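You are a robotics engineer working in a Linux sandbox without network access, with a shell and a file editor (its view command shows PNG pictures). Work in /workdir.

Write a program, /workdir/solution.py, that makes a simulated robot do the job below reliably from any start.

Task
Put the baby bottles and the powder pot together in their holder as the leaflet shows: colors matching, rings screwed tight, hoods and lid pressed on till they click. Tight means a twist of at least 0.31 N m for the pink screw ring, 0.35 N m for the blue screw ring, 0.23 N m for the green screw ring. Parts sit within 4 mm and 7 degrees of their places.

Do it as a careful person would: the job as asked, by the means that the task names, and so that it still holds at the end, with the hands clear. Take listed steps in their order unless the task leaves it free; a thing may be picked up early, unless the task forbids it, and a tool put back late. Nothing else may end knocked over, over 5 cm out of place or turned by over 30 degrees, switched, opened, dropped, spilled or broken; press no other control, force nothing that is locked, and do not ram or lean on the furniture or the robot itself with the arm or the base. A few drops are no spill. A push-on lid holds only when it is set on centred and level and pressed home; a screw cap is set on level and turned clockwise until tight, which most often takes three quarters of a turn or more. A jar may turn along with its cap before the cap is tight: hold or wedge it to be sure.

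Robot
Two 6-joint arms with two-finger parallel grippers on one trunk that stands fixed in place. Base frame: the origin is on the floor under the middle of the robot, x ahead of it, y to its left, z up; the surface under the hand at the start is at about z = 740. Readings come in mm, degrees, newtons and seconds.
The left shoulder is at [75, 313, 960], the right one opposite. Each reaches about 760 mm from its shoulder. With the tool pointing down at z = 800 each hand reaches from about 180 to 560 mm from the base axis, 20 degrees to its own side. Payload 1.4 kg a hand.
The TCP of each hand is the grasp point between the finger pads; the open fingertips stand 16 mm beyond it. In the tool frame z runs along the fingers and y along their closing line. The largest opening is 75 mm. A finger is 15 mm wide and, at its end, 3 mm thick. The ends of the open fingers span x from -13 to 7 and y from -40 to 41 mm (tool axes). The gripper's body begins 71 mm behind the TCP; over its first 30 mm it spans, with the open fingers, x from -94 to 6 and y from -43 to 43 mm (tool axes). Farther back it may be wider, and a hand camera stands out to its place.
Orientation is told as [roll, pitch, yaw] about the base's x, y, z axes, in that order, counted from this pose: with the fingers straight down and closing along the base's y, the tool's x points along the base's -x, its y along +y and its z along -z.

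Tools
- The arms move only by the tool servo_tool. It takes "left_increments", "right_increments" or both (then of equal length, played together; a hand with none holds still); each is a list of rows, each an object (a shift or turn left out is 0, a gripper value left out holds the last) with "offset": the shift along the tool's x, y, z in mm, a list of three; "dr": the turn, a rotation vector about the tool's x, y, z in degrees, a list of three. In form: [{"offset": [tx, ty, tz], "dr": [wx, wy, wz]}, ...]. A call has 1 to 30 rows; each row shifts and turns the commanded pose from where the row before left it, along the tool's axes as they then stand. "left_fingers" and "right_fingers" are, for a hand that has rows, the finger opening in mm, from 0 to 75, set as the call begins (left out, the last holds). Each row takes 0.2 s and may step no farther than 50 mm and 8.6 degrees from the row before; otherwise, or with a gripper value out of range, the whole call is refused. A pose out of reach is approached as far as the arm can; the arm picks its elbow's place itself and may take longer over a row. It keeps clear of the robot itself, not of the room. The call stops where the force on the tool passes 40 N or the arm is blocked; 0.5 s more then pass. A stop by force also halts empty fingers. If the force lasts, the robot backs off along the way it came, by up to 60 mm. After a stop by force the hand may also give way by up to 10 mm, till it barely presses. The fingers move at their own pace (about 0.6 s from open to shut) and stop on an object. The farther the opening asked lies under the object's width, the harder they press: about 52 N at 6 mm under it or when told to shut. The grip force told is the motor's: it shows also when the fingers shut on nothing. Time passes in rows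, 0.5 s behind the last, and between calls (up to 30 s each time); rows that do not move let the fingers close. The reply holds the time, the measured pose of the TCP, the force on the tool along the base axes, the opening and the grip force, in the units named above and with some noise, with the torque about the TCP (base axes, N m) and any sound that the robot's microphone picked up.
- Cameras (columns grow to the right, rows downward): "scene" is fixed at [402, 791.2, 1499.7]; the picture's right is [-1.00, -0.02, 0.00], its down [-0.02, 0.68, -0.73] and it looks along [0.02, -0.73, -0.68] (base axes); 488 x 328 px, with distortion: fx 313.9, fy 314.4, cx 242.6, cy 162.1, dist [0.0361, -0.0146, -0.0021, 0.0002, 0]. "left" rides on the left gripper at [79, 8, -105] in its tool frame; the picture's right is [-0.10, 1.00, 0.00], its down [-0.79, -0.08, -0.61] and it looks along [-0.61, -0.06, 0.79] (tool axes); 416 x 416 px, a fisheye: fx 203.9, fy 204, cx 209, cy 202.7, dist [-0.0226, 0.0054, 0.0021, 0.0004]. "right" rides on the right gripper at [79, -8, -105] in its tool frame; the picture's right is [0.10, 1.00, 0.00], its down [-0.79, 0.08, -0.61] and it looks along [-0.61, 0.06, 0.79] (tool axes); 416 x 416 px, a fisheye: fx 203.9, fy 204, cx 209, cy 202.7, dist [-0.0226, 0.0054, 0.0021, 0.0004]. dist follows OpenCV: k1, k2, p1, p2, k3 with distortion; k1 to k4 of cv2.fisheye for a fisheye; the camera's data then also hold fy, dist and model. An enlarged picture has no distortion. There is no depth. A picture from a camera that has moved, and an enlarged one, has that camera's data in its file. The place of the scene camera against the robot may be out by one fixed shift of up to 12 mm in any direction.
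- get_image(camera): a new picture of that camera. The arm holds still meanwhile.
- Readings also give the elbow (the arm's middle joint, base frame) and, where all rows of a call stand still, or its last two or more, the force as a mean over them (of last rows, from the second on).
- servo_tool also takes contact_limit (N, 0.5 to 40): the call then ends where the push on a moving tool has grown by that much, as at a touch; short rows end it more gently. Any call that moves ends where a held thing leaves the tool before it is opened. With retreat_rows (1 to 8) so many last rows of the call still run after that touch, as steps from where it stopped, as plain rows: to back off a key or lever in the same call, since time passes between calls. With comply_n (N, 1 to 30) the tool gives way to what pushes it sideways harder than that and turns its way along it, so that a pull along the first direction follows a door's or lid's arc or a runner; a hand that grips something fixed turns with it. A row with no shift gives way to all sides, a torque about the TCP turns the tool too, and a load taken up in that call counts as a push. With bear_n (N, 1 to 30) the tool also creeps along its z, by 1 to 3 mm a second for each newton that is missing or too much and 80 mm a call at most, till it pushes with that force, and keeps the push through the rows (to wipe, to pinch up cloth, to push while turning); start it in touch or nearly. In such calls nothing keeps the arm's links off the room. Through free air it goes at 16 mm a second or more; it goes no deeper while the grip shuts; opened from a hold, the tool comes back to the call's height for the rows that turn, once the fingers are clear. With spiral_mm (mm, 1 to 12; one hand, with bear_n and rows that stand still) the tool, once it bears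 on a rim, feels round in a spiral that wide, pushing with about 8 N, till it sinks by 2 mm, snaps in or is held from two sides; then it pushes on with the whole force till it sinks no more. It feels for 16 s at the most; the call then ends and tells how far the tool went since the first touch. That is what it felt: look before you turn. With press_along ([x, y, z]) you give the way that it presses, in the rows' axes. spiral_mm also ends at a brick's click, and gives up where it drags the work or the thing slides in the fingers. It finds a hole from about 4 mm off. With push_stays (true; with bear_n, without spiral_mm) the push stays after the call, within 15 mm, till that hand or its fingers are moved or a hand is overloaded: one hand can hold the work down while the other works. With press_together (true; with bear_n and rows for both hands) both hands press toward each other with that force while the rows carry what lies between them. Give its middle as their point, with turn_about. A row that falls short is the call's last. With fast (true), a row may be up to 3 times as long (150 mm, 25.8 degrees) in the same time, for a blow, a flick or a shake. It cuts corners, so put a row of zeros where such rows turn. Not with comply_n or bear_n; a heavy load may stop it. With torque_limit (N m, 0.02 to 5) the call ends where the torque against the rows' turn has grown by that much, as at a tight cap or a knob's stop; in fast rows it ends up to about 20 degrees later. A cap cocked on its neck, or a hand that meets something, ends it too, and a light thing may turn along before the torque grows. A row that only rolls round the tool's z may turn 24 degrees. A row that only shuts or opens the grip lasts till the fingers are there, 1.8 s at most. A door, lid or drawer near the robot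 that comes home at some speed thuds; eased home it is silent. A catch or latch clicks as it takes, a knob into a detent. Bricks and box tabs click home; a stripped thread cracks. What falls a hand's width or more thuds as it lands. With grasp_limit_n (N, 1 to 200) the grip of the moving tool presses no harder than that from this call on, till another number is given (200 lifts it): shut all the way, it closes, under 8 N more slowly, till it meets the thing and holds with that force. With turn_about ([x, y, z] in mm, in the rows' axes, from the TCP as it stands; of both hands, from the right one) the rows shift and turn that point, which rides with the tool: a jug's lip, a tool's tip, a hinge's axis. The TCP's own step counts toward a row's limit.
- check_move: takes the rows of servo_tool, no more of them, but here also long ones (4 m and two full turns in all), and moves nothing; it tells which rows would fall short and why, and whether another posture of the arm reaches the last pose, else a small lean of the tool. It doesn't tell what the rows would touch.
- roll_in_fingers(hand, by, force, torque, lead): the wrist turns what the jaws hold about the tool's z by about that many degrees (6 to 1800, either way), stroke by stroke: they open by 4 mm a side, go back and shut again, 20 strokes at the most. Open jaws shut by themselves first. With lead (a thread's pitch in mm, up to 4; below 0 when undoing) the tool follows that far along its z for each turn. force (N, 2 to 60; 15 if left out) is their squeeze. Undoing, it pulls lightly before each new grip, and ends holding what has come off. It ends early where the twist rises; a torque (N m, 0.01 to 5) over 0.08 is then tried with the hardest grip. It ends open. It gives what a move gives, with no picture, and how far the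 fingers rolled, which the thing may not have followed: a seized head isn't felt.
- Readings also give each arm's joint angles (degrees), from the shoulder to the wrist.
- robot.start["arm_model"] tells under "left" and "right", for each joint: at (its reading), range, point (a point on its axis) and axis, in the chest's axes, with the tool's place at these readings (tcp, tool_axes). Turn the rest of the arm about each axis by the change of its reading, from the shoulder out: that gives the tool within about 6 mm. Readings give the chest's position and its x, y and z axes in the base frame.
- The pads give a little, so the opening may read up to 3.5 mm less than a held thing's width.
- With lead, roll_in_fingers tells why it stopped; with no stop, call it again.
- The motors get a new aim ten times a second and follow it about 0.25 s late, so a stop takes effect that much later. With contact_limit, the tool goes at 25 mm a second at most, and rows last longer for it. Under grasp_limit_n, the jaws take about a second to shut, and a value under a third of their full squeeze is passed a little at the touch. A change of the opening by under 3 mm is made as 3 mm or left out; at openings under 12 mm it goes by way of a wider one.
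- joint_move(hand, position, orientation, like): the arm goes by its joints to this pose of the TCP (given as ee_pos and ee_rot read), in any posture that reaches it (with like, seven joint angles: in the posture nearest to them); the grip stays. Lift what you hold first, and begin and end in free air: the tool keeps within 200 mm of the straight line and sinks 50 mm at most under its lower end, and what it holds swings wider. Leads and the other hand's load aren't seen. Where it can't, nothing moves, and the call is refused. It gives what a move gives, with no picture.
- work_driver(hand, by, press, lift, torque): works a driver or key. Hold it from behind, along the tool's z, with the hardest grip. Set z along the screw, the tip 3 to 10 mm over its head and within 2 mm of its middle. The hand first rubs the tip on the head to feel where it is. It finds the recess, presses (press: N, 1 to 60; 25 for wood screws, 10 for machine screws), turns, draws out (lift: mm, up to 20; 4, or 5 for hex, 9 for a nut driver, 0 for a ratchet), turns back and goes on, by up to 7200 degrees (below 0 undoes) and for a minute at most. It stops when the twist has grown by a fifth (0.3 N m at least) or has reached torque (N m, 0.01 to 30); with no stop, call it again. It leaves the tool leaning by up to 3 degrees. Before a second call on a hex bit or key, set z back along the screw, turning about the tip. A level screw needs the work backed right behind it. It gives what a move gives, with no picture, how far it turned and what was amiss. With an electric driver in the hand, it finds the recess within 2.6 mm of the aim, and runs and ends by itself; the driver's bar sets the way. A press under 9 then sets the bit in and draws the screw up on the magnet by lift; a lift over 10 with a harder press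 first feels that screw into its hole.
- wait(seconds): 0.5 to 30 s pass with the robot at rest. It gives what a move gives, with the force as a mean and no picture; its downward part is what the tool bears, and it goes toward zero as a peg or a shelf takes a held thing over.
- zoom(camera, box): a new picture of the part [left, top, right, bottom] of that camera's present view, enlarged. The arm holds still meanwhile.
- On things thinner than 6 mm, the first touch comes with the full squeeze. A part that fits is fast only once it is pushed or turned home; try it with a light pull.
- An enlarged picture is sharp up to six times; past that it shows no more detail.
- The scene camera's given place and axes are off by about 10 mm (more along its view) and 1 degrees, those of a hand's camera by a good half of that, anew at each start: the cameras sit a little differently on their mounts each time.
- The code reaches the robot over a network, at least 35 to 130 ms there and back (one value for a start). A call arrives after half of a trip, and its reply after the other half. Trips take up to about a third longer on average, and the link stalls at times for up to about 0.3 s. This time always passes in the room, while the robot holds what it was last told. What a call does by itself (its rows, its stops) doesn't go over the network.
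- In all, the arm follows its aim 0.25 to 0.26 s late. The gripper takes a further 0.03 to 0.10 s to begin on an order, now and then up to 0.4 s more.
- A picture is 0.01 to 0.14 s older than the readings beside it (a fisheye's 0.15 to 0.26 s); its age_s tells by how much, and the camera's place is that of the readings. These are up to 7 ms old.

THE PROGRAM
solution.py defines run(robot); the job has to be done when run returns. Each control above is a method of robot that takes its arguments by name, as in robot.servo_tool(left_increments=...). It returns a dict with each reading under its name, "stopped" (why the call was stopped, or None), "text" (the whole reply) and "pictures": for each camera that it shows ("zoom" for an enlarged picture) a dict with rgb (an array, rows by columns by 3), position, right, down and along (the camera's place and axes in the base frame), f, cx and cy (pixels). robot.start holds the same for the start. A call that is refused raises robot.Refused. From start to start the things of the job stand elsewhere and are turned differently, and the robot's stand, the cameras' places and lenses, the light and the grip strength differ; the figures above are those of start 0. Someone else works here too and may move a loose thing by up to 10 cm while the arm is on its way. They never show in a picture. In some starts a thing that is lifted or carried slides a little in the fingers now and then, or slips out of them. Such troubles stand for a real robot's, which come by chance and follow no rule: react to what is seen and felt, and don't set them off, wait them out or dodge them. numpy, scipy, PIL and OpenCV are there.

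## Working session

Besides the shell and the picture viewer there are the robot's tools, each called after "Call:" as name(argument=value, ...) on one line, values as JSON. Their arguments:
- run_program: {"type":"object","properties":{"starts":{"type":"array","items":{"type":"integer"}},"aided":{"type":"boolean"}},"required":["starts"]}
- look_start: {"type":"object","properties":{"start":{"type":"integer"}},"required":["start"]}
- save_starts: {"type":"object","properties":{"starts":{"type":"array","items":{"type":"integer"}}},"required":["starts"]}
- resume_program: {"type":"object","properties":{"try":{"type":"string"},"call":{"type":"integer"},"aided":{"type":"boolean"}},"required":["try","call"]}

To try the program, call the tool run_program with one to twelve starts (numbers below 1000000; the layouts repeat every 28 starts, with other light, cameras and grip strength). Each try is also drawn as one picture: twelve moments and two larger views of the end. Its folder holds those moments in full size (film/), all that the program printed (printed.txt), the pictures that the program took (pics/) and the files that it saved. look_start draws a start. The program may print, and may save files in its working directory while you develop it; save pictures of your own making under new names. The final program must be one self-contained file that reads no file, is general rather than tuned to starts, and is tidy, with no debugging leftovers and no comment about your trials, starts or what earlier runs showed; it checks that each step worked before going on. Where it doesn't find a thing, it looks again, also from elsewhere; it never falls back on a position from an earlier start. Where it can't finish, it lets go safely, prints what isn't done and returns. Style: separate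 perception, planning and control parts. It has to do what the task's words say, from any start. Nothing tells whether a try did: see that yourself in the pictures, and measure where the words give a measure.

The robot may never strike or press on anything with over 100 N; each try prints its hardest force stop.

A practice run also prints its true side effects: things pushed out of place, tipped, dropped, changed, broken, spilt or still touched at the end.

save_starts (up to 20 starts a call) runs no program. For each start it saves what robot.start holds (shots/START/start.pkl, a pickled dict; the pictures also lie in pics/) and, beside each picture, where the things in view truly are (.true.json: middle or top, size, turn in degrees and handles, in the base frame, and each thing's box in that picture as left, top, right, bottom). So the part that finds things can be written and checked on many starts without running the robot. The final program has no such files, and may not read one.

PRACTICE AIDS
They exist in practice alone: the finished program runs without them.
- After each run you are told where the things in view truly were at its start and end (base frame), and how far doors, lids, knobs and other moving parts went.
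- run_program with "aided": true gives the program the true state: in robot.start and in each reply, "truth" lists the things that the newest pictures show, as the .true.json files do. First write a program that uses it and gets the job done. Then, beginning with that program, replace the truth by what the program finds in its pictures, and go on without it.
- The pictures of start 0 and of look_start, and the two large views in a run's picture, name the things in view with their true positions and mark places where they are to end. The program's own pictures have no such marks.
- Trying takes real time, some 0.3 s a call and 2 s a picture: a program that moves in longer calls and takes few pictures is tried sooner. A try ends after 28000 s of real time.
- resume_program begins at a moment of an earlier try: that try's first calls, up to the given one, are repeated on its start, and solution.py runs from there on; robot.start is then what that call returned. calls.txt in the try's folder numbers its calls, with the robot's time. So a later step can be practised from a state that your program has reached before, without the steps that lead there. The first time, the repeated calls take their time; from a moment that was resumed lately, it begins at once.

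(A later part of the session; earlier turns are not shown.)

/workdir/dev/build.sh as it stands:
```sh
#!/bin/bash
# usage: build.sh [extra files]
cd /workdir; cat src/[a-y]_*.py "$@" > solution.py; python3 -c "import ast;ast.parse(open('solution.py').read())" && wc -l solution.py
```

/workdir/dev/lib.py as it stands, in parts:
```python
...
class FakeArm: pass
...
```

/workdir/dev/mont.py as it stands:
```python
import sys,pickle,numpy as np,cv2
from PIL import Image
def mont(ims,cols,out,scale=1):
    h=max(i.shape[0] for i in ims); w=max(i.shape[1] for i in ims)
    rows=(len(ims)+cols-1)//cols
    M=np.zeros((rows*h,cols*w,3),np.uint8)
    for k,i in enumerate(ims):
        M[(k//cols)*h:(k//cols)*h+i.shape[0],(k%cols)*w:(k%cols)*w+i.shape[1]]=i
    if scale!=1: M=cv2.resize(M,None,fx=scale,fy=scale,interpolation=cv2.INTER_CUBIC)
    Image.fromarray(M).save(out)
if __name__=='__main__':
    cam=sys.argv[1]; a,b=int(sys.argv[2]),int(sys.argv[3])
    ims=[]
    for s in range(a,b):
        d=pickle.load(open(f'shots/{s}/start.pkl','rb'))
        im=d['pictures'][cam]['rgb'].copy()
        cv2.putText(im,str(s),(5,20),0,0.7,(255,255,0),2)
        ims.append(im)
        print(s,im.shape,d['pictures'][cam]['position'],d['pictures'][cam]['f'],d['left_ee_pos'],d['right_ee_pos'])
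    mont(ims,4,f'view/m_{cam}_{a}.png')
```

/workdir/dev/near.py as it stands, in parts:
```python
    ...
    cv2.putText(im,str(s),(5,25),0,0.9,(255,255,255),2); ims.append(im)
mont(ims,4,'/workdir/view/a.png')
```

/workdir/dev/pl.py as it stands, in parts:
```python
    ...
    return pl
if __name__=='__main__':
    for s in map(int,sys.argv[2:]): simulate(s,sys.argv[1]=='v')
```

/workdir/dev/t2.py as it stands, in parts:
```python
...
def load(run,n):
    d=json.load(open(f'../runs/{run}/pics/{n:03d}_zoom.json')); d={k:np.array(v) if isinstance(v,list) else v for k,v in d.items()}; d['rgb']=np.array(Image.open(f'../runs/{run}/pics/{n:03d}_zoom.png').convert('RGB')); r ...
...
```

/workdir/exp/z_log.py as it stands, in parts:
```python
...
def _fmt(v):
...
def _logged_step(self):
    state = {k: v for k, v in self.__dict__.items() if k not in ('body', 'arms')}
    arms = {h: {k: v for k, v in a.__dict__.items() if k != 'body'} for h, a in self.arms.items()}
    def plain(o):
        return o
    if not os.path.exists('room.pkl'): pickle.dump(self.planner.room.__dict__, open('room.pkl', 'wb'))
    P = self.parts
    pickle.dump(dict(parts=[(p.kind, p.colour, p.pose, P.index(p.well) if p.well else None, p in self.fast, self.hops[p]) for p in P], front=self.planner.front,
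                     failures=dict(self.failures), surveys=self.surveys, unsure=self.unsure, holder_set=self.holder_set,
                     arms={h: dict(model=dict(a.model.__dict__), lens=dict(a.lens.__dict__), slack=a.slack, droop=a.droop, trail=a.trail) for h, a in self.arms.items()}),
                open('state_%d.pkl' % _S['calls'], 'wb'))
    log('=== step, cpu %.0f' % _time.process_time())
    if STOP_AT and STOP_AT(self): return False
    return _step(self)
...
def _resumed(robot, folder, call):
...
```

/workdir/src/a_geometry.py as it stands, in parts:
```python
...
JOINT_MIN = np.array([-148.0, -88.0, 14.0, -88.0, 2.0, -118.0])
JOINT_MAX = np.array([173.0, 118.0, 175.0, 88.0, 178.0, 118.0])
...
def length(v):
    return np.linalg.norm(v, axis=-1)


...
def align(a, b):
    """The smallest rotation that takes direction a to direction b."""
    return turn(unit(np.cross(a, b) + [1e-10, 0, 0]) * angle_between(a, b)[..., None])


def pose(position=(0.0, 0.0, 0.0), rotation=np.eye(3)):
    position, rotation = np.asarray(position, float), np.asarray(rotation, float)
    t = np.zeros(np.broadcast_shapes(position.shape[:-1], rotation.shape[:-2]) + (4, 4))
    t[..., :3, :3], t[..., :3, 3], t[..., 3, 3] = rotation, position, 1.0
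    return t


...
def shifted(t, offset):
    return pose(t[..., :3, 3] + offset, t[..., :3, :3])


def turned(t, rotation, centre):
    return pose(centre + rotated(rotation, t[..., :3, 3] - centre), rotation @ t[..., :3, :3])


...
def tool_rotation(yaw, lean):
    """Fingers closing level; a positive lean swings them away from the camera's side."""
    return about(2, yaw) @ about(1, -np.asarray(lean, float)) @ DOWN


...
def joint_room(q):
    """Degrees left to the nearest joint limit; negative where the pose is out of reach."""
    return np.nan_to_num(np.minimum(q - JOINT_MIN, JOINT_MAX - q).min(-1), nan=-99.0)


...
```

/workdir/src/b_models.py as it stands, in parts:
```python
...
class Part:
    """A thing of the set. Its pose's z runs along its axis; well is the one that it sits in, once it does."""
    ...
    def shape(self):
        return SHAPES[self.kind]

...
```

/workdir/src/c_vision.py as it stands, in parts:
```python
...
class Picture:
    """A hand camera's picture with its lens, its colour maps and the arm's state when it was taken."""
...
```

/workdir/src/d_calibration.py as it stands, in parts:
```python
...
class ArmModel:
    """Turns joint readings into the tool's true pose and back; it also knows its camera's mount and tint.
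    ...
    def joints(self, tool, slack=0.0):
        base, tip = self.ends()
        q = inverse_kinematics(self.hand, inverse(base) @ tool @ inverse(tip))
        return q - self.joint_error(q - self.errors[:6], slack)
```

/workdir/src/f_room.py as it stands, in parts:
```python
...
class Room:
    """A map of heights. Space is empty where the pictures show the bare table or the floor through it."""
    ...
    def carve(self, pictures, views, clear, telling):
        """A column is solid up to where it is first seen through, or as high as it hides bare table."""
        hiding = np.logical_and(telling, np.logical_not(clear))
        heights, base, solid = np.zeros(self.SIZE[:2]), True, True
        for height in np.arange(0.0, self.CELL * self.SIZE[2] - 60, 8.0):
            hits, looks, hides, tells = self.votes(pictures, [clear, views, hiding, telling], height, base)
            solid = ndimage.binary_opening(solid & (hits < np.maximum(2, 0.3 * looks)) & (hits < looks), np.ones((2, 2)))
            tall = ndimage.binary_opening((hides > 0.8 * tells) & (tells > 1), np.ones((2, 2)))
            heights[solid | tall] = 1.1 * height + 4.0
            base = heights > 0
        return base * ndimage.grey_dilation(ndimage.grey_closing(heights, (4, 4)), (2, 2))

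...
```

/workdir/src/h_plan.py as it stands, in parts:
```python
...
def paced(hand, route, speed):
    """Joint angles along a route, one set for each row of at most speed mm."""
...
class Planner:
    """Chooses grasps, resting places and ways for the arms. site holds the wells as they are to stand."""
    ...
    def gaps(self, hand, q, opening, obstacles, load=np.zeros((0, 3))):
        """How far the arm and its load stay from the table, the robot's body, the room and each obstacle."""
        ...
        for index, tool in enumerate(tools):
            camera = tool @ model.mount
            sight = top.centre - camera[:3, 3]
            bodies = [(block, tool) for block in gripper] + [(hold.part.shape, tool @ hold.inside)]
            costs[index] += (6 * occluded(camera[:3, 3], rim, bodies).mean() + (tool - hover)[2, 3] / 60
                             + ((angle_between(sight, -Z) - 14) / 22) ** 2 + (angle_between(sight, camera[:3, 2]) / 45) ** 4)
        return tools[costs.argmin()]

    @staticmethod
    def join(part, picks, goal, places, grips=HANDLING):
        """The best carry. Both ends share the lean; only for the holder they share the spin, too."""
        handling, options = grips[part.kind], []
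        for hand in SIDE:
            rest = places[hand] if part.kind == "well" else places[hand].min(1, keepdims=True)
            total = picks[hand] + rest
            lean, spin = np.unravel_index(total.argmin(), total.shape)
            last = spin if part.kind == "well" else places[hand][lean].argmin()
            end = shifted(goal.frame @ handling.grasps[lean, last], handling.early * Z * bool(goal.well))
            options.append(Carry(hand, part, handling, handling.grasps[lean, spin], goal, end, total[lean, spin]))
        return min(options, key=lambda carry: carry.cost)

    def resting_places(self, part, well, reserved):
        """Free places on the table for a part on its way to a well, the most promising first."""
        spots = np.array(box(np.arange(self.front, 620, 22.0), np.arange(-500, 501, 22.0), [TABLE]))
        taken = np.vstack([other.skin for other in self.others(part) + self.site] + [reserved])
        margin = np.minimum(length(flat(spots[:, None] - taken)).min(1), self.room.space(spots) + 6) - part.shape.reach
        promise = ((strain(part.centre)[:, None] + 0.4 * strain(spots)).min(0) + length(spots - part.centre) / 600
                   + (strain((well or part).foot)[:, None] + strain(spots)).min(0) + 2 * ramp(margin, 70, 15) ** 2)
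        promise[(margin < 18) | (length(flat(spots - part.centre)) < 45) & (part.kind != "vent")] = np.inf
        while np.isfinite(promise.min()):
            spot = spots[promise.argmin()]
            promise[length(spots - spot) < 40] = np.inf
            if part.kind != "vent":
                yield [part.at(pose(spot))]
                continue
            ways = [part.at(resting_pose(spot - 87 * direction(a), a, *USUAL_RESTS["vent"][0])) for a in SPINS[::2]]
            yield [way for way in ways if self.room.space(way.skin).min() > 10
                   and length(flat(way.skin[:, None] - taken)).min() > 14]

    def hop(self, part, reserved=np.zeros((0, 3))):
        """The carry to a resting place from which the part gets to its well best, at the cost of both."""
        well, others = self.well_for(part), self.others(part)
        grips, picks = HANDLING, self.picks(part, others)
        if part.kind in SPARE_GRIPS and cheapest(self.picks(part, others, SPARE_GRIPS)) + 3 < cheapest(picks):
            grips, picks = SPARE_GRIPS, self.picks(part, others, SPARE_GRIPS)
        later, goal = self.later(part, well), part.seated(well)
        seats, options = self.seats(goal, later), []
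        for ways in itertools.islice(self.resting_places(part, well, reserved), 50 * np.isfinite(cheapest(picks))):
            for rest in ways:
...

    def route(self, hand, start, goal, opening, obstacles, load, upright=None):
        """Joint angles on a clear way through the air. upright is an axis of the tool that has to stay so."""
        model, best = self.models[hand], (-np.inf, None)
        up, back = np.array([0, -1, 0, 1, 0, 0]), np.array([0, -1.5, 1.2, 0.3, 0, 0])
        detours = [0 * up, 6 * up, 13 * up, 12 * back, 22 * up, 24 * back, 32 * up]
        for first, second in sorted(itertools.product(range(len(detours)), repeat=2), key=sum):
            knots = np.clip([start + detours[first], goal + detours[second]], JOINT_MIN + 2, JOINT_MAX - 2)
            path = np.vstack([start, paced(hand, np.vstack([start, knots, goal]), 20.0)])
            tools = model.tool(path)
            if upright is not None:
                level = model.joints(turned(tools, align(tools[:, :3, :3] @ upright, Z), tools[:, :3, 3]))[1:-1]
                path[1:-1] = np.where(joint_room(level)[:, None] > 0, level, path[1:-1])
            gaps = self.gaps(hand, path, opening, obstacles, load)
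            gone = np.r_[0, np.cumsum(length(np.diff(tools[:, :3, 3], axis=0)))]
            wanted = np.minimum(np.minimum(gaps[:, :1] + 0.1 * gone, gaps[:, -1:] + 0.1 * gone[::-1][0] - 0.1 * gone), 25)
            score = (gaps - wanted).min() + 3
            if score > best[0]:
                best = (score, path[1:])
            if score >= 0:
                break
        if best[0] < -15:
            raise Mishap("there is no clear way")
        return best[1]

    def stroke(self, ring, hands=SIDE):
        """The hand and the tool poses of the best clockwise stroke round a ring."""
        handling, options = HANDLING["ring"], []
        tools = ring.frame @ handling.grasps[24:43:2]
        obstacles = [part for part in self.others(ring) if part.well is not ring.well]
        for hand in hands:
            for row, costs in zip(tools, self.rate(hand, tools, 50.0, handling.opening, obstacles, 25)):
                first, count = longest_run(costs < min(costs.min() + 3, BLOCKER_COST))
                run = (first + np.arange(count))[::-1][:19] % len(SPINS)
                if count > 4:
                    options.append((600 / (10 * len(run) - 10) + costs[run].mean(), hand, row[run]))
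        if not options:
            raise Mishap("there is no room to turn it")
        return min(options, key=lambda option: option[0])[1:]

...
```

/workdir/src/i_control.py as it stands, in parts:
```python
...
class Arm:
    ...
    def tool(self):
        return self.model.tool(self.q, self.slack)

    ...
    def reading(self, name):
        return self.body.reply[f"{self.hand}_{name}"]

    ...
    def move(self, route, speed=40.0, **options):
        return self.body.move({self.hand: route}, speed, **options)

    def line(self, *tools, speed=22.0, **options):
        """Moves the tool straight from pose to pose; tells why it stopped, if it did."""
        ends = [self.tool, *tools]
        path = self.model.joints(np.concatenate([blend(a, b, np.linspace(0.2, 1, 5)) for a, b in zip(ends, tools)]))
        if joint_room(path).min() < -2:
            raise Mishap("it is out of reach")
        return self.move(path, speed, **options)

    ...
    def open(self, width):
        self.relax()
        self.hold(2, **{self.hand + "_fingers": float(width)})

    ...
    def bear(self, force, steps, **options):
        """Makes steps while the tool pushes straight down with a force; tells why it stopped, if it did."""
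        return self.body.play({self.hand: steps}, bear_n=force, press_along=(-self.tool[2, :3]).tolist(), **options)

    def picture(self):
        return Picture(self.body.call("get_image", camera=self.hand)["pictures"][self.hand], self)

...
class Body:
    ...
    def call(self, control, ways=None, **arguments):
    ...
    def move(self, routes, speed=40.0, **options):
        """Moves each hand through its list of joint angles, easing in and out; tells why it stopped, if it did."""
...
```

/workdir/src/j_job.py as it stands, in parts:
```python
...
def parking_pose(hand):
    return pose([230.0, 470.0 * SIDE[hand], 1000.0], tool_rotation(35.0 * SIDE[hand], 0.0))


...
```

Call:
run_program(starts=[20], aided=true)

```text
start 20: the program ran to its end; ended at 129 s after 80 calls; force stops 0; side effects: none; picture: runs/025_start20/film.png
truly, at the start (base frame, mm): bottle holder middle [393.0, -203.0, 757.0], turned -89.0 degrees; pink baby bottle middle [376.0, 174.0, 796.0], turned -142.0 degrees; vent tube middle [565.0, -282.0, 752.0], turned -114.0 degrees; rubber teat middle [244.0, -109.0, 758.0], turned 109.0 degrees; blue baby bottle middle [345.0, 16.0, 796.0], turned -98.0 degrees; vent tube middle [441.0, -524.0, 756.0], turned -123.0 degrees; rubber teat middle [389.0, -434.0, 758.0], turned 12.0 degrees; green baby bottle middle [290.0, 112.0, 796.0], turned -101.0 degrees; vent tube middle [564.0, -497.0, 752.0], turned -172.0 degrees; rubber teat middle [321.0, -574.0, 758.0], turned -122.0 degrees; milk powder pot middle [515.0, -174.0, 770.0], turned 19.0 degrees; pink screw ring middle [595.0, -593.0, 751.0], turned 151.0 degrees; pink bottle hood middle [523.0, 172.0, 762.0], turned -131.0 degrees; blue screw ring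 middle [308.0, -444.0, 751.0], turned 37.0 degrees; blue bottle hood middle [266.0, 12.0, 762.0], turned -115.0 degrees; green screw ring middle [272.0, -333.0, 751.0], turned 86.0 degrees
truly, at the end (base frame, mm): bottle holder middle [393.0, -203.0, 757.0], turned -89.0 degrees; pink baby bottle middle [391.0, -82.0, 804.0], turned -142.0 degrees; vent tube middle [565.0, -282.0, 752.0], turned -114.0 degrees; rubber teat middle [244.0, -109.0, 758.0], turned 109.0 degrees; blue baby bottle middle [345.0, 16.0, 796.0], turned -98.0 degrees; vent tube middle [441.0, -524.0, 756.0], turned -123.0 degrees; rubber teat middle [389.0, -434.0, 758.0], turned 12.0 degrees; green baby bottle middle [290.0, 112.0, 796.0], turned -101.0 degrees; vent tube middle [564.0, -497.0, 752.0], turned -172.0 degrees; rubber teat middle [321.0, -574.0, 758.0], turned -122.0 degrees; milk powder pot middle [395.0, -323.0, 779.0], turned 19.0 degrees; pink screw ring middle [595.0, -593.0, 751.0], turned 151.0 degrees; pink bottle hood middle [523.0, 172.0, 762.0], turned -131.0 degrees; blue screw ring middle [308.0, -444.0, 751.0], turned 37.0 degrees; blue bottle hood middle [266.0, 12.0, 762.0], turned -115.0 degrees; green screw ring middle [272.0, -333.0, 751.0], turned 86.0 degrees
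green bottle: there is no clear way
green bottle: there is no clear way
green bottle: there is no clear way
Stopping: there is no clear way
Not done: yellow lid, green hood, pink hood, green ring, blue ring, teal vent, pink ring, teal vent, amber teat, amber teat, teal vent, blue hood, amber teat, green bottle, blue bottle
time 129 calls 80 cpu 46
```

```bash
cd /workdir; cut -c1-250 runs/025_start20/log.txt; wc -l runs/025_start20/calls.txt
```

```text
   0.0 #0  take_stock
  42.6 #39  === step, cpu 37
  42.6 #39  take R Carry(right cream pot@[ 510.7 -176.6  790. ]/0 lean 2 -> seat [ 390. -326.  798.] lean 2 cost 0.8)
  78.0 #42    ~ fit_parts pic22 ['well', 'well', 'well', 'well'] Fit q0.82 s0.98 d[-1.1  3.3  0.4]
  78.0 #43    ~ judge pic23 Sight 0.85 cream pot@[ 510.6 -175.2  792.2]/0 d[-0.1  1.4  2.2] [milk powder pot [515.0, -174.0, 770.0] yaw 19.0 tilt 0 z[740.0, 801.0]]
  80.3 #44    centre [-1.1  0.7 -3.9] -> [-1.1  0.7 -3.9] 0
  82.9 #45    . r 6 grasp_limit_n=40 right_fingers=0 T[ 510.5 -175.6  789.2] yaw 9 lean 3 F [-2.5, -0.9, 0.26] M [-0.01, 0.02, 0.0] w 50.9   
  84.6 #46    take -> True 
  84.6 #46  seat R yellow well@[ 389.2 -322.5  768. ]/0
  84.6 #46    sight_seat R yellow well@[ 389.2 -322.5  768. ]/0
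  87.0 #48      ~ fit_parts pic24 ['well', 'well', 'well', 'well'] Fit q0.65 s1.00 d[ 3.1 -1.3 -0.2]
  87.0 #48      look_at_held R
  87.0 #49        ~ fit_tilted pic25 cream pot@[ 433.7 -345.4  856. ]/0 d[ 1.4  0.4 -0.8] score 0.86 [milk powder pot [437.0, -345.0, 835.0] yaw 20.0 tilt 0 z[804.0, 865.0]]
  87.0 #49        look_at_held -> None inside [ 0.1  0.1 47.9] axis [  -4.    0. -100.]
  87.0 #50      ~ fit_parts pic26 ['well'] Fit q0.78 s0.98 d[ 0.4  0.5 -0.5]
  87.0 #50      sight_seat -> (T[ 391.1 -323.6  795.4] yaw 9 lean 2, [ 392.6 -323.2  747.5]) 
  87.0 #50    lower_on R T[ 391.1 -323.6  795.4] yaw 9 lean 2 [ 392.6 -323.2  747.5]
  90.3 #52      centre [  0.4   0.2 -29.6] -> [  0.4   0.2 -29.6] 0
  92.3 #53      . r 7 contact_limit=16 T[ 390.9 -324.3  797.9] yaw 9 lean 2 F [-0.6, 0.0, 1.2] M [-0.02, 0.0, 0.02] w 50.9   
  94.1 #54      . r 6 bear_n=5 press_along= T[ 391.1 -324.1  797.1] yaw 9 lean 2 F [-0.27, -0.59, 4.78] M [0.03, -0.08, 0.01] w 50.9   
  94.1 #54      lower_on -> 1.63 
  97.8 #58    ~ fit_parts pic27 ['pot'] Fit q0.76 s0.90 d[-1.3 -0.3  2.2]
  97.8 #58    ~ fit_tilted pic27 cream pot@[ 390.9 -324.1  800.2]/0 d[-1.3 -0.3  2.2] score 0.66 [milk powder pot [395.0, -323.0, 779.0] yaw 19.0 tilt 0 z[748.0, 809.0]]
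  97.8 #58  === step, cpu 42
  97.8 #58  take L Carry(left pink bottle@[373.3 172.8 820. ]/0 lean 12 -> seat [388. -84. 828.] lean 12 cost 0.3)
 104.7 #62    ~ judge pic29 Sight 0.62 pink bottle@[373.9 173.9 822.6]/0 d[0.6 1.1 2.6] [pink baby bottle [376.0, 174.0, 796.0] yaw -142.0 tilt 0 z[740.0, 852.0]]
 107.1 #63    centre [ 0.8  1.5 -0.3] -> [ 0.8  1.5 -0.3] 0
 109.5 #64    . l 6 grasp_limit_n=40 left_fingers=0 T[371.1 173.8 822.1] yaw -20 lean 12 F [-0.23, 0.03, 2.04] M [-0.11, 0.05, 0.01] w 51.2   
 111.0 #65    take -> True 
 111.0 #65  seat L pink well@[387.7 -83.8 768. ]/0
 111.0 #65    sight_seat L pink well@[387.7 -83.8 768. ]/0
 113.6 #67      ~ fit_parts pic30 ['well', 'well', 'well', 'well'] Fit q0.62 s1.00 d[-0.5 -1.5  1.3]
 113.6 #67      ~ review pic30 moved [] gone ['blue bottle']
 113.6 #67      look_at_held L
 113.6 #68        ~ fit_tilted pic31 pink bottle@[415.4 -37.6 921.6]/0 d[ 0.8 -0.3 -1.3] score 0.70 [pink baby bottle [418.0, -38.0, 895.0] yaw -143.0 tilt 0 z[839.0, 952.0]]
 113.6 #68        look_at_held -> None inside [13.9  0.1 79.7] axis [-21.  -0. -98.]
 113.6 #69      ~ fit_parts pic32 ['well'] Fit q0.92 s1.00 d[ 0.5  0.7 -0. ]
 113.6 #69      sight_seat -> (T[385.  -83.4 828.8] yaw -20 lean 12, [388.2 -84.6 748. ]) 
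 113.6 #69    lower_on L T[385.  -83.4 828.8] yaw -20 lean 12 [388.2 -84.6 748. ]
 121.5 #74      centre [ -0.2  -2.5 -27.9] -> [ -0.9  -1.1 -26.1] 3
 124.1 #75      . l 7 contact_limit=16 T[384.8 -81.9 831.8] yaw -19 lean 12 F [0.9, -0.4, 3.3] M [-0.02, 0.01, 0.0] w 51.2   
 125.9 #76      . l 6 bear_n=5 press_along= T[384.8 -82.  831.6] yaw -19 lean 12 F [1.41, -1.15, 5.39] M [-0.08, -0.02, -0.02] w 51.2   
 125.9 #76      lower_on -> 2.77 
 129.4 #80    ~ fit_parts pic33 ['bottle'] Fit q0.78 s0.79 d[-1.   3.3  3.8]
 129.4 #80    ~ fit_tilted pic33 pink bottle@[386.7 -82.  831.8]/0 d[-1.   3.3  3.8] score 0.65 [pink baby bottle [391.0, -82.0, 804.0] yaw -142.0 tilt 0 z[748.0, 860.0]]
 129.4 #80  === step, cpu 44
 129.4 #80  take R Carry(right green bottle@[287.2 110.7 820. ]/0 lean 5 -> seat [ 390. -245.  828.] lean 5 cost 0.1)
 129.4 #80    MISHAP there is no clear way
 129.4 #80  let_go
 129.4 #80  === step, cpu 44
 129.4 #80  take R Carry(right green bottle@[287.2 110.7 820. ]/0 lean 5 -> seat [ 390. -245.  828.] lean 5 cost 0.1)
 129.4 #80    MISHAP there is no clear way
 129.4 #80  let_go
 129.4 #80  === step, cpu 45
 129.4 #80  take R Carry(right green bottle@[287.2 110.7 820. ]/0 lean 5 -> seat [ 390. -245.  828.] lean 5 cost 0.1)
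 129.4 #80    MISHAP there is no clear way
 129.4 #80  let_go
 129.4 #80  === step, cpu 46
80 runs/025_start20/calls.txt
```

```bash
cd /workdir; sed -i "s/slack=a.slack, droop=a.droop/q=a.q, slack=a.slack, droop=a.droop/" exp/z_log.py; cat >> dev/lib.py <<'E'
def looks(run):
    f=open(glob.glob(f'/workdir/runs/{run}*/looks.pkl')[0],'rb'); out=[]
    while True:
        try: out.append(pickle.load(f))
        except EOFError: return out
def mk_model(d):
    m=ArmModel.__new__(ArmModel); m.__dict__.update(d); return m
def mk_parts(L):
    P=[Part(*p[:3]) for p in L]
    for p,l in zip(P,L): p.well=None if l[3] is None else P[l[3]]
    return P
def revive(x):
    a=FakeArm(); a.model=mk_model(x['model']); a.q,a.slack,a.opening=x['q'],x['slack'],x['w']
    d=dict(x['data']); d['rgb']=cv2.imdecode(d['rgb'],1); return Picture(d,a),mk_parts(x['parts'])
def state(run,call):
    folder=glob.glob(f'/workdir/runs/{run}*')[0]; st=pickle.load(open(f'{folder}/state_{call}.pkl','rb'))
    room=Room.__new__(Room); room.__dict__=pickle.load(open(f'{folder}/room.pkl','rb'))
    pl=Planner({h:mk_model(a['model']) for h,a in st['arms'].items()},room,mk_parts(st['parts'])); pl.front=st['front']
    return pl,st
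E
cd dev; OMP_NUM_THREADS=1 python3 - <<'E'
from lib import *
pl,st=state('025',80); L=looks('025'); q=L[-1]['q']; m=pl.models['left']
g=m.joints(parking_pose('left')); print(q,g)
path=np.vstack([q,paced('left',np.vstack([q,g]),20.)])
G=pl.gaps('left',path,68,pl.parts); print(G[:3].round()); print(G[3:].min(0).round())
for h,a in st['arms'].items(): print(a['droop'],a['trail'],a['model']['errors'])
E
```

```text
[48.99 60.2  33.51 75.41 95.79 25.69] [-42.61   2.63  97.37  80.18  91.05 -10.71]
[[132. 134. 137. 142. 146. 151. 156. 160. 165. 169. 173. 178. 182. 186. 190. 194. 198. 202. 206. 210. 213. 216. 220. 223. 226. 229. 231. 234. 236. 238. 240. 241. 243. 244. 245. 245. 245. 245.]
 [152. 156. 163. 173. 182. 190. 198. 205. 211. 217. 222. 225. 228. 230. 231. 232. 231. 229. 226. 223. 218. 212. 206. 198. 190. 180. 169. 158. 146. 132. 118. 104.  88.  72.  55.  38.  26.  21.]
 [ 61.  61.  61.  61.  61.  61.  61.  61.  61.  61.  61.  61.  61.  61.  61.  61.  61.  61.  61.  61.  61.  47.  28.  18.  10.   2.  -2.  -2.   7.   6.  -2.  -2.   2.  14.  30.  42.  55.  60.]]
[18. 16. 17. 22. 27. 40. 58. 77. 95. 99. 99. 99. 99. 99. 99. 99. 99. 99. 99. 99. 99. 99. 99. 99. 99. 99. 99. 99. 99. 99. 99. 99. 99. 99. 99. 99. 99. 99.]
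[ 0.   -0.07  0.1  -0.11  0.18 -0.17] [0.23 0.9  0.51 0.49 0.38 0.34] [-0.    0.07 -0.09  0.34 -0.49  3.05  0.    0.04 -0.    0.24 -0.05  0.   -1.04  2.2  -1.37  0.01 -0.66  0.   -1.18  0.05  0.26  0.09 -0.25 -0.05]
[-0.06 -0.14 -0.05  0.05 -0.01 -0.23] [0.29 0.78 0.34 0.56 0.4  0.54] [-0.05 -0.06 -0.23  1.51 -0.2   0.3  -0.    0.04  0.    0.23  0.2   0.    1.04 -2.2  -3.94 -0.04 -0.64 -0.   -0.83  1.   -0.29 -0.17 -0.28 -0.05]
```

```bash
cd /workdir/dev; cat > roomview.py <<'E'
from lib import *
def roomimg(room,P,txt=''):
    h=room.heights; im=cv2.applyColorMap(np.clip(h*0.8,0,255).astype(np.uint8),cv2.COLORMAP_JET)[...,::-1].copy()
    im[h==0]=60; im[(h==0)&room.wood]=(200,170,120); im=cv2.resize(im[::-1,::-1],None,fx=2,fy=2,interpolation=cv2.INTER_NEAREST)
    f=lambda x:(int((room.SIZE[1]-(x[1]+850)/5-.5)*2),int((room.SIZE[0]-(x[0]-50)/5-.5)*2))
    for p in P:
        cv2.circle(im,f(p.centre),int(p.shape.radius/2.5),(255,255,255),1); cv2.line(im,f(p.foot),f(p.centre),(255,255,255))
    for p in room.posts: cv2.circle(im,f(p),3,(0,0,0),-1)
    cv2.putText(im,txt,(5,25),0,0.9,(255,255,255),2); return im
if __name__=='__main__':
    ims=[]
    for r in sys.argv[1:]:
        c=min(int(f.split('_')[-1][:-4]) for f in glob.glob(f'/workdir/runs/{r}*/state_*.pkl')); pl,st=state(r,c); ims.append(roomimg(pl.room,pl.parts,r))
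    mont(ims,2,'/workdir/view/a.png')
E
OMP_NUM_THREADS=1 python3 roomview.py 025
```

```text
(no output)
```

View /workdir/view/a.png

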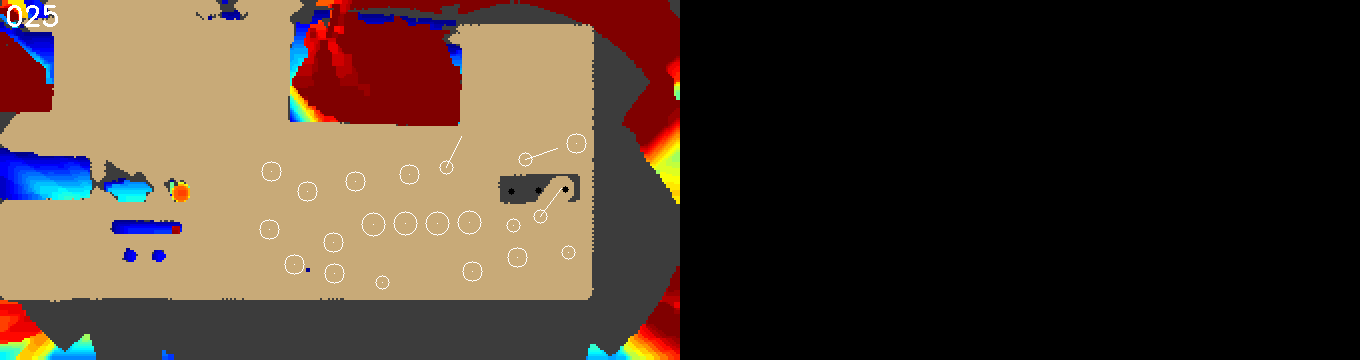

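View /workdir/runs/025_start20/film.png

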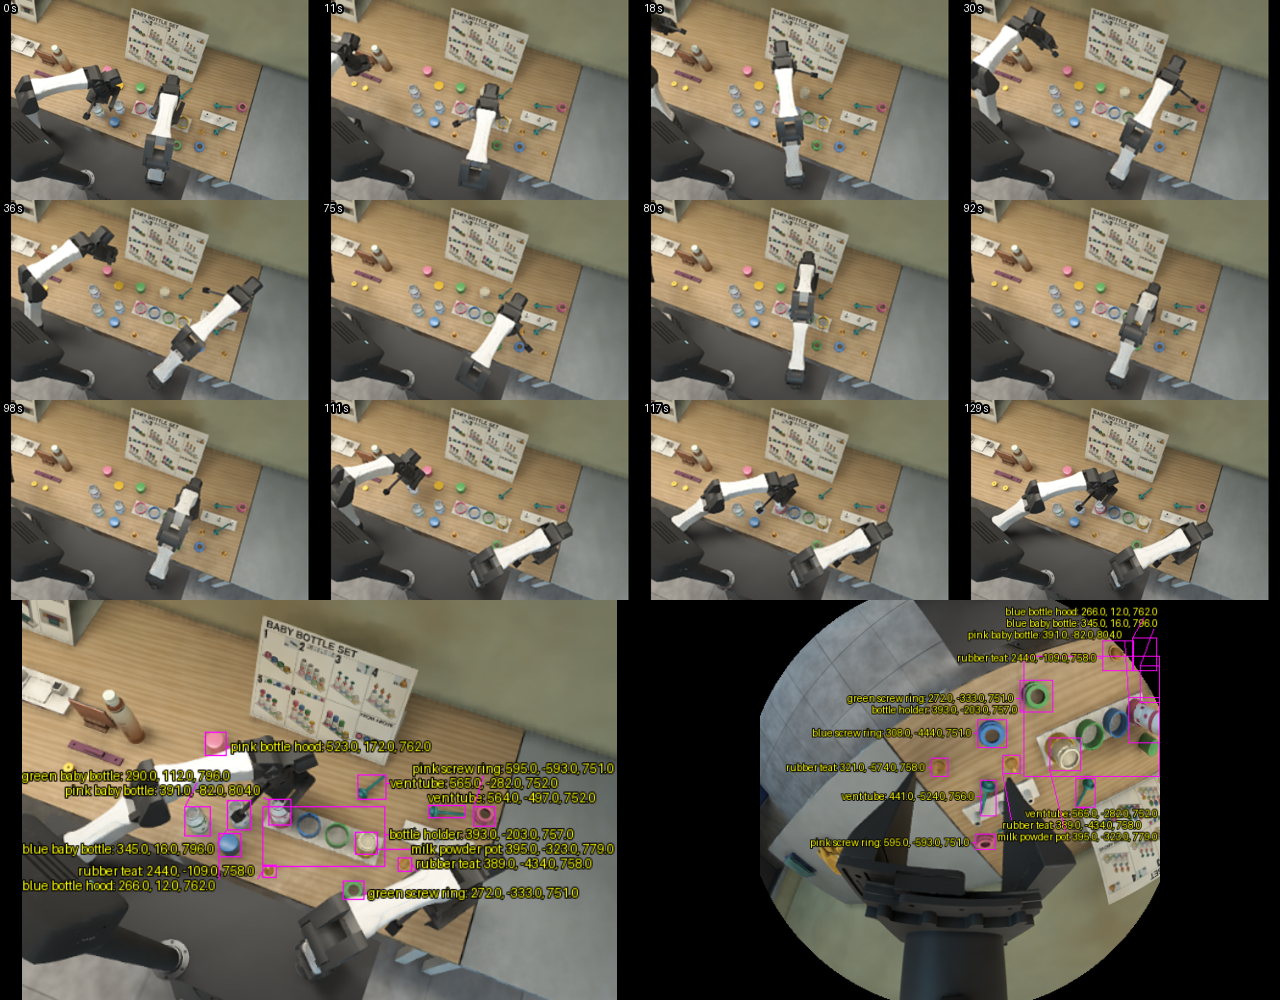

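```bash
cd /workdir; python3 - <<'E'
p='src/f_room.py'; s=open(p).read()
old=s[s.index("            solid = ndimage.binary_opening(solid &"):s.index("            heights[solid | tall]")]
s=s.replace(old,'''            thinnest = np.ones(2 * [int(max(2, height / 30))])
            solid = ndimage.binary_opening(solid & (hits < np.maximum(2, 0.3 * looks)) & (hits < looks), thinnest)
            tall = ndimage.binary_opening((hides > 0.8 * tells) & (tells > 1), thinnest)
''')
open(p,'w').write(s)
p='src/h_plan.py'; s=open(p).read()
old=s[s.index("    def route(self"):s.index("    def stroke(self")]
s=s.replace(old,'''    @staticmethod
    def detours(start, goal):
        """Ways between two sets of joint angles, from the straight one to those that rise or draw the arm in."""
        up = np.array([0, -1, 0, 1, 0, 0])
        rises = sorted(itertools.product((0, 6, 13, 22), repeat=2), key=sum)
        for first, second in rises:
            yield [start + first * up, goal + second * up]
        for drawn_in in ([10, 90, 70], [-8, 85, 80]):
            for first, second in rises:
                middle = [np.r_[q[0], drawn_in, 90, q[5]] for q in (start, goal)]
                yield [start + first * up, *middle, goal + second * up]

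    def route(self, hand, start, goal, opening, obstacles, load, upright=None):
        """Joint angles on the clearest way through the air. upright is an axis of the tool that has to stay so."""
        model, best = self.models[hand], (-np.inf, None)
        for knots in self.detours(start, goal):
            knots = np.clip(knots, JOINT_MIN + 1, JOINT_MAX - 1)
            path = np.vstack([start, paced(hand, np.vstack([start, knots, goal]), 20.0)])
            tools = model.tool(path)
            if upright is not None:
                level = model.joints(turned(tools, align(tools[:, :3, :3] @ upright, Z), tools[:, :3, 3]))[1:-1]
                path[1:-1] = np.where(joint_room(level)[:, None] > 0, level, path[1:-1])
            gaps = self.gaps(hand, path, opening, obstacles, load)
            gone = np.r_[0, np.cumsum(length(np.diff(tools[:, :3, 3], axis=0)))]
            wanted = np.minimum(gaps[:, :1] + 0.1 * gone, gaps[:, -1:] + 0.1 * (gone[-1] - gone)).clip(max=25)
            score = (gaps - wanted).min() + 3
            if score > best[0] + 1:
                best = (score, path[1:])
            if score >= 0:
                break
        return best[1]

''')
open(p,'w').write(s)
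E
cat > exp/zz.py <<'E'
def run(robot):
    job = _resumed(robot, '/workdir/runs/025_start20', 39); _S['job'] = job
    np.set_printoptions(precision=2)
    a = job.arms['left']
    def watch(tag, goal=None):
        T = [a.tool[:3, 3]]; c=[(a.tool@a.model.mount)[:3,2]]
        a.picture(); T.append(a.tool[:3,3]); 
        for k in range(3): job.body.call('wait', seconds=0.5); T.append(a.tool[:3, 3])
        print(tag, 'err', T[-1] - goal[:3, 3], 'creep', [(t - T[-1]).round(1).tolist() for t in T[:-1]])
    T = pose([560, 290, 800], tool_rotation(0, 25))
    a.move([a.model.joints(shifted(T, 150 * Z))]); watch('far move', shifted(T, 150 * Z))
    for sp in (22, 14, 6):
        a.line(shifted(T, 50 * Z), speed=sp); watch('down %d' % sp, shifted(T, 50 * Z))
        a.line(T, speed=sp); watch('down %d' % sp, T)
        a.line(shifted(T, 100 * Z), speed=sp); watch('up %d' % sp, shifted(T, 100 * Z))
    np.set_printoptions(precision=1)
    for lean in (50, 58, 68):
        T = pose([690, 290, 800 + 2 * (lean - 50)], tool_rotation(0, lean))
        a.move([a.model.joints(shifted(T, 40 * Z))], left_fingers=30); a.line(T)
        for k in range(3):
            a.bear(4, 10 * [pose()]); print(lean, _fmt(a.tool), a.reading('mean force'), a.reading('ft_torque'))
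        a.line(shifted(T, 40 * Z))
    print(job.body.reply['text'])
E
dev/build.sh exp/z_log.py exp/zz.py
```

```text
2469 solution.py
```

Call:
resume_program(try="025_start20", call=39, aided=true)

```text
start 20: the program ran to its end; ended at 140 s after 73 calls; force stops 0; side effects: none; picture: runs/026_start20/film.png
truly, at the start (base frame, mm): bottle holder middle [393.0, -203.0, 757.0], turned -89.0 degrees; pink baby bottle middle [376.0, 174.0, 796.0], turned -142.0 degrees; vent tube middle [565.0, -282.0, 752.0], turned -114.0 degrees; rubber teat middle [244.0, -109.0, 758.0], turned 109.0 degrees; blue baby bottle middle [345.0, 16.0, 796.0], turned -98.0 degrees; vent tube middle [441.0, -524.0, 756.0], turned -123.0 degrees; rubber teat middle [389.0, -434.0, 758.0], turned 12.0 degrees; green baby bottle middle [290.0, 112.0, 796.0], turned -101.0 degrees; vent tube middle [564.0, -497.0, 752.0], turned -172.0 degrees; rubber teat middle [321.0, -574.0, 758.0], turned -122.0 degrees; milk powder pot middle [515.0, -174.0, 770.0], turned 19.0 degrees; pink screw ring middle [595.0, -593.0, 751.0], turned 151.0 degrees; pink bottle hood middle [523.0, 172.0, 762.0], turned -131.0 degrees; blue screw ring middle [308.0, -444.0, 751.0], turned 37.0 degrees; blue bottle hood middle [266.0, 12.0, 762.0], turned -115.0 degrees; green screw ring middle [272.0, -333.0, 751.0], turned 86.0 degrees
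truly, at the end (base frame, mm): bottle holder middle [393.0, -203.0, 757.0], turned -89.0 degrees; pink baby bottle middle [376.0, 174.0, 796.0], turned -142.0 degrees; vent tube middle [565.0, -282.0, 752.0], turned -114.0 degrees; rubber teat middle [244.0, -109.0, 758.0], turned 109.0 degrees; blue baby bottle middle [345.0, 16.0, 796.0], turned -98.0 degrees; vent tube middle [441.0, -524.0, 756.0], turned -123.0 degrees; rubber teat middle [389.0, -434.0, 758.0], turned 12.0 degrees; green baby bottle middle [290.0, 112.0, 796.0], turned -101.0 degrees; vent tube middle [564.0, -497.0, 752.0], turned -172.0 degrees; rubber teat middle [321.0, -574.0, 758.0], turned -122.0 degrees; milk powder pot middle [515.0, -174.0, 770.0], turned 19.0 degrees; pink screw ring middle [595.0, -593.0, 751.0], turned 151.0 degrees; pink bottle hood middle [523.0, 172.0, 762.0], turned -131.0 degrees; blue screw ring middle [308.0, -444.0, 751.0], turned 37.0 degrees; blue bottle hood middle [266.0, 12.0, 762.0], turned -115.0 degrees; green screw ring middle [272.0, -333.0, 751.0], turned 86.0 degrees
-0.3, -0.5], [-0.5, -0.2, -0.4], [-0.5, -0.2, -0.4]]
down 22 err [-1.69 -2.42  1.26] creep [[0.2, -0.2, 0.2], [0.2, -0.2, 0.2], [0.1, -0.1, 0.3], [0.0, -0.0, 0.1]]
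down 22 err [-1.73 -2.27 -0.26] creep [[0.2, -0.4, 1.3], [0.2, -0.4, 1.3], [0.1, -0.1, 0.2], [0.0, -0.1, 0.1]]
up 22 err [ 0.05 -2.32 -3.84] creep [[-0.3, -0.2, -0.9], [-0.3, -0.2, -0.9], [-0.1, -0.1, -0.6], [-0.1, -0.1, -0.4]]
down 14 err [-1.29 -2.1  -0.38] creep [[0.2, -0.1, 0.4], [0.2, -0.1, 0.4], [0.1, -0.1, 0.2], [-0.0, -0.0, 0.1]]
down 14 err [-0.1  -1.81  0.27] creep [[0.2, -0.2, 0.2], [0.2, -0.2, 0.2], [0.2, -0.0, 0.3], [0.1, -0.0, 0.2]]
up 14 err [ 0.39 -1.62 -2.54] creep [[-0.2, 0.0, -0.5], [-0.2, 0.0, -0.5], [-0.1, 0.0, -0.3], [-0.0, 0.0, -0.2]]
down 6 err [-0.34 -0.6  -1.19] creep [[0.2, 0.0, 0.3], [0.2, 0.0, 0.3], [0.1, 0.0, 0.2], [0.0, 0.0, 0.1]]
down 6 err [ 0.22 -0.44  0.63] creep [[0.2, -0.1, 0.4], [0.2, -0.1, 0.4], [0.1, -0.0, 0.2], [0.0, -0.0, 0.1]]
up 6 err [ 0.51  0.02 -1.87] creep [[-0.2, 0.1, -0.5], [-0.2, 0.1, -0.5], [-0.2, 0.1, -0.4], [-0.1, 0.0, -0.2]]
50 T[688.4 290.1 768.1] yaw 0 lean 50 [-0.79, 0.11, 1.17] [0.02, -0.04, 0.0]
50 T[690.2 290.  754.5] yaw 0 lean 51 [-2.22, 0.15, 2.45] [-0.01, 0.05, 0.01]
50 T[692.2 290.2 754. ] yaw 0 lean 51 [-4.92, -0.01, 4.78] [0.06, 0.08, 0.05]
58 T[688.3 289.3 784.4] yaw 0 lean 58 [-0.71, -0.03, 1.19] [0.0, 0.03, 0.01]
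58 T[686.4 289.9 759.8] yaw 0 lean 58 [-2.1, -0.31, 2.57] [-0.04, 0.74, 0.11]
58 T[686.4 289.9 759.7] yaw 0 lean 58 [-4.78, -0.51, 6.07] [0.01, 0.95, 0.11]
68 T[688.1 290.3 802.4] yaw 0 lean 67 [-0.83, -0.17, 1.23] [-0.02, 0.07, 0.04]
68 T[686.3 290.6 785.7] yaw 0 lean 67 [-3.26, -0.19, 3.43] [-0.03, 0.85, 0.08]
68 T[686.6 290.6 785.6] yaw 0 lean 67 [-4.8, -0.27, 6.05] [0.0, 0.9, 0.04]
time: 139.9
left_ee_pos: [692.0, 291.2, 878.8]
left_ee_rot: [8.0, -68.4, -8.2]
left_ft_force: [-1.5, 0.7, -1.5]
left_ft_torque: [-0.02, -0.06, 0.01]
left_gripper_width: 29.8
left_grasp_force: 0.1
left_joint angles: [1.4, 46.4, 0.0, 89.7, -24.7, 91.7, -2.5]
left_elbow: [270.9, 295.1, 1141.9]
right_ee_pos: [292.5, -383.8, 1000.4]
right_ee_rot: [-7.6, -2.7, 50.5]
right_ft_force: [0.6, 0.4, 0.0]
right_ft_torque: [0.01, 0.02, -0.01]
right_gripper_width: 3.8
right_grasp_force: 0.1
right_joint angles: [-10.0, -8.6, 0.0, 107.9, 72.7, 91.4, -60.3]
right_elbow: [40.8, -297.0, 1221.0]
left joints allow a turn about the tool's z of: [110.0, -120.0]
chest position: [-0.1, -0.2, 960.1]
chest axes: [[1.0, 0.0, 0.0], [0.0, 1.0, 0.0], [0.0, 0.0, 1.0]]
```

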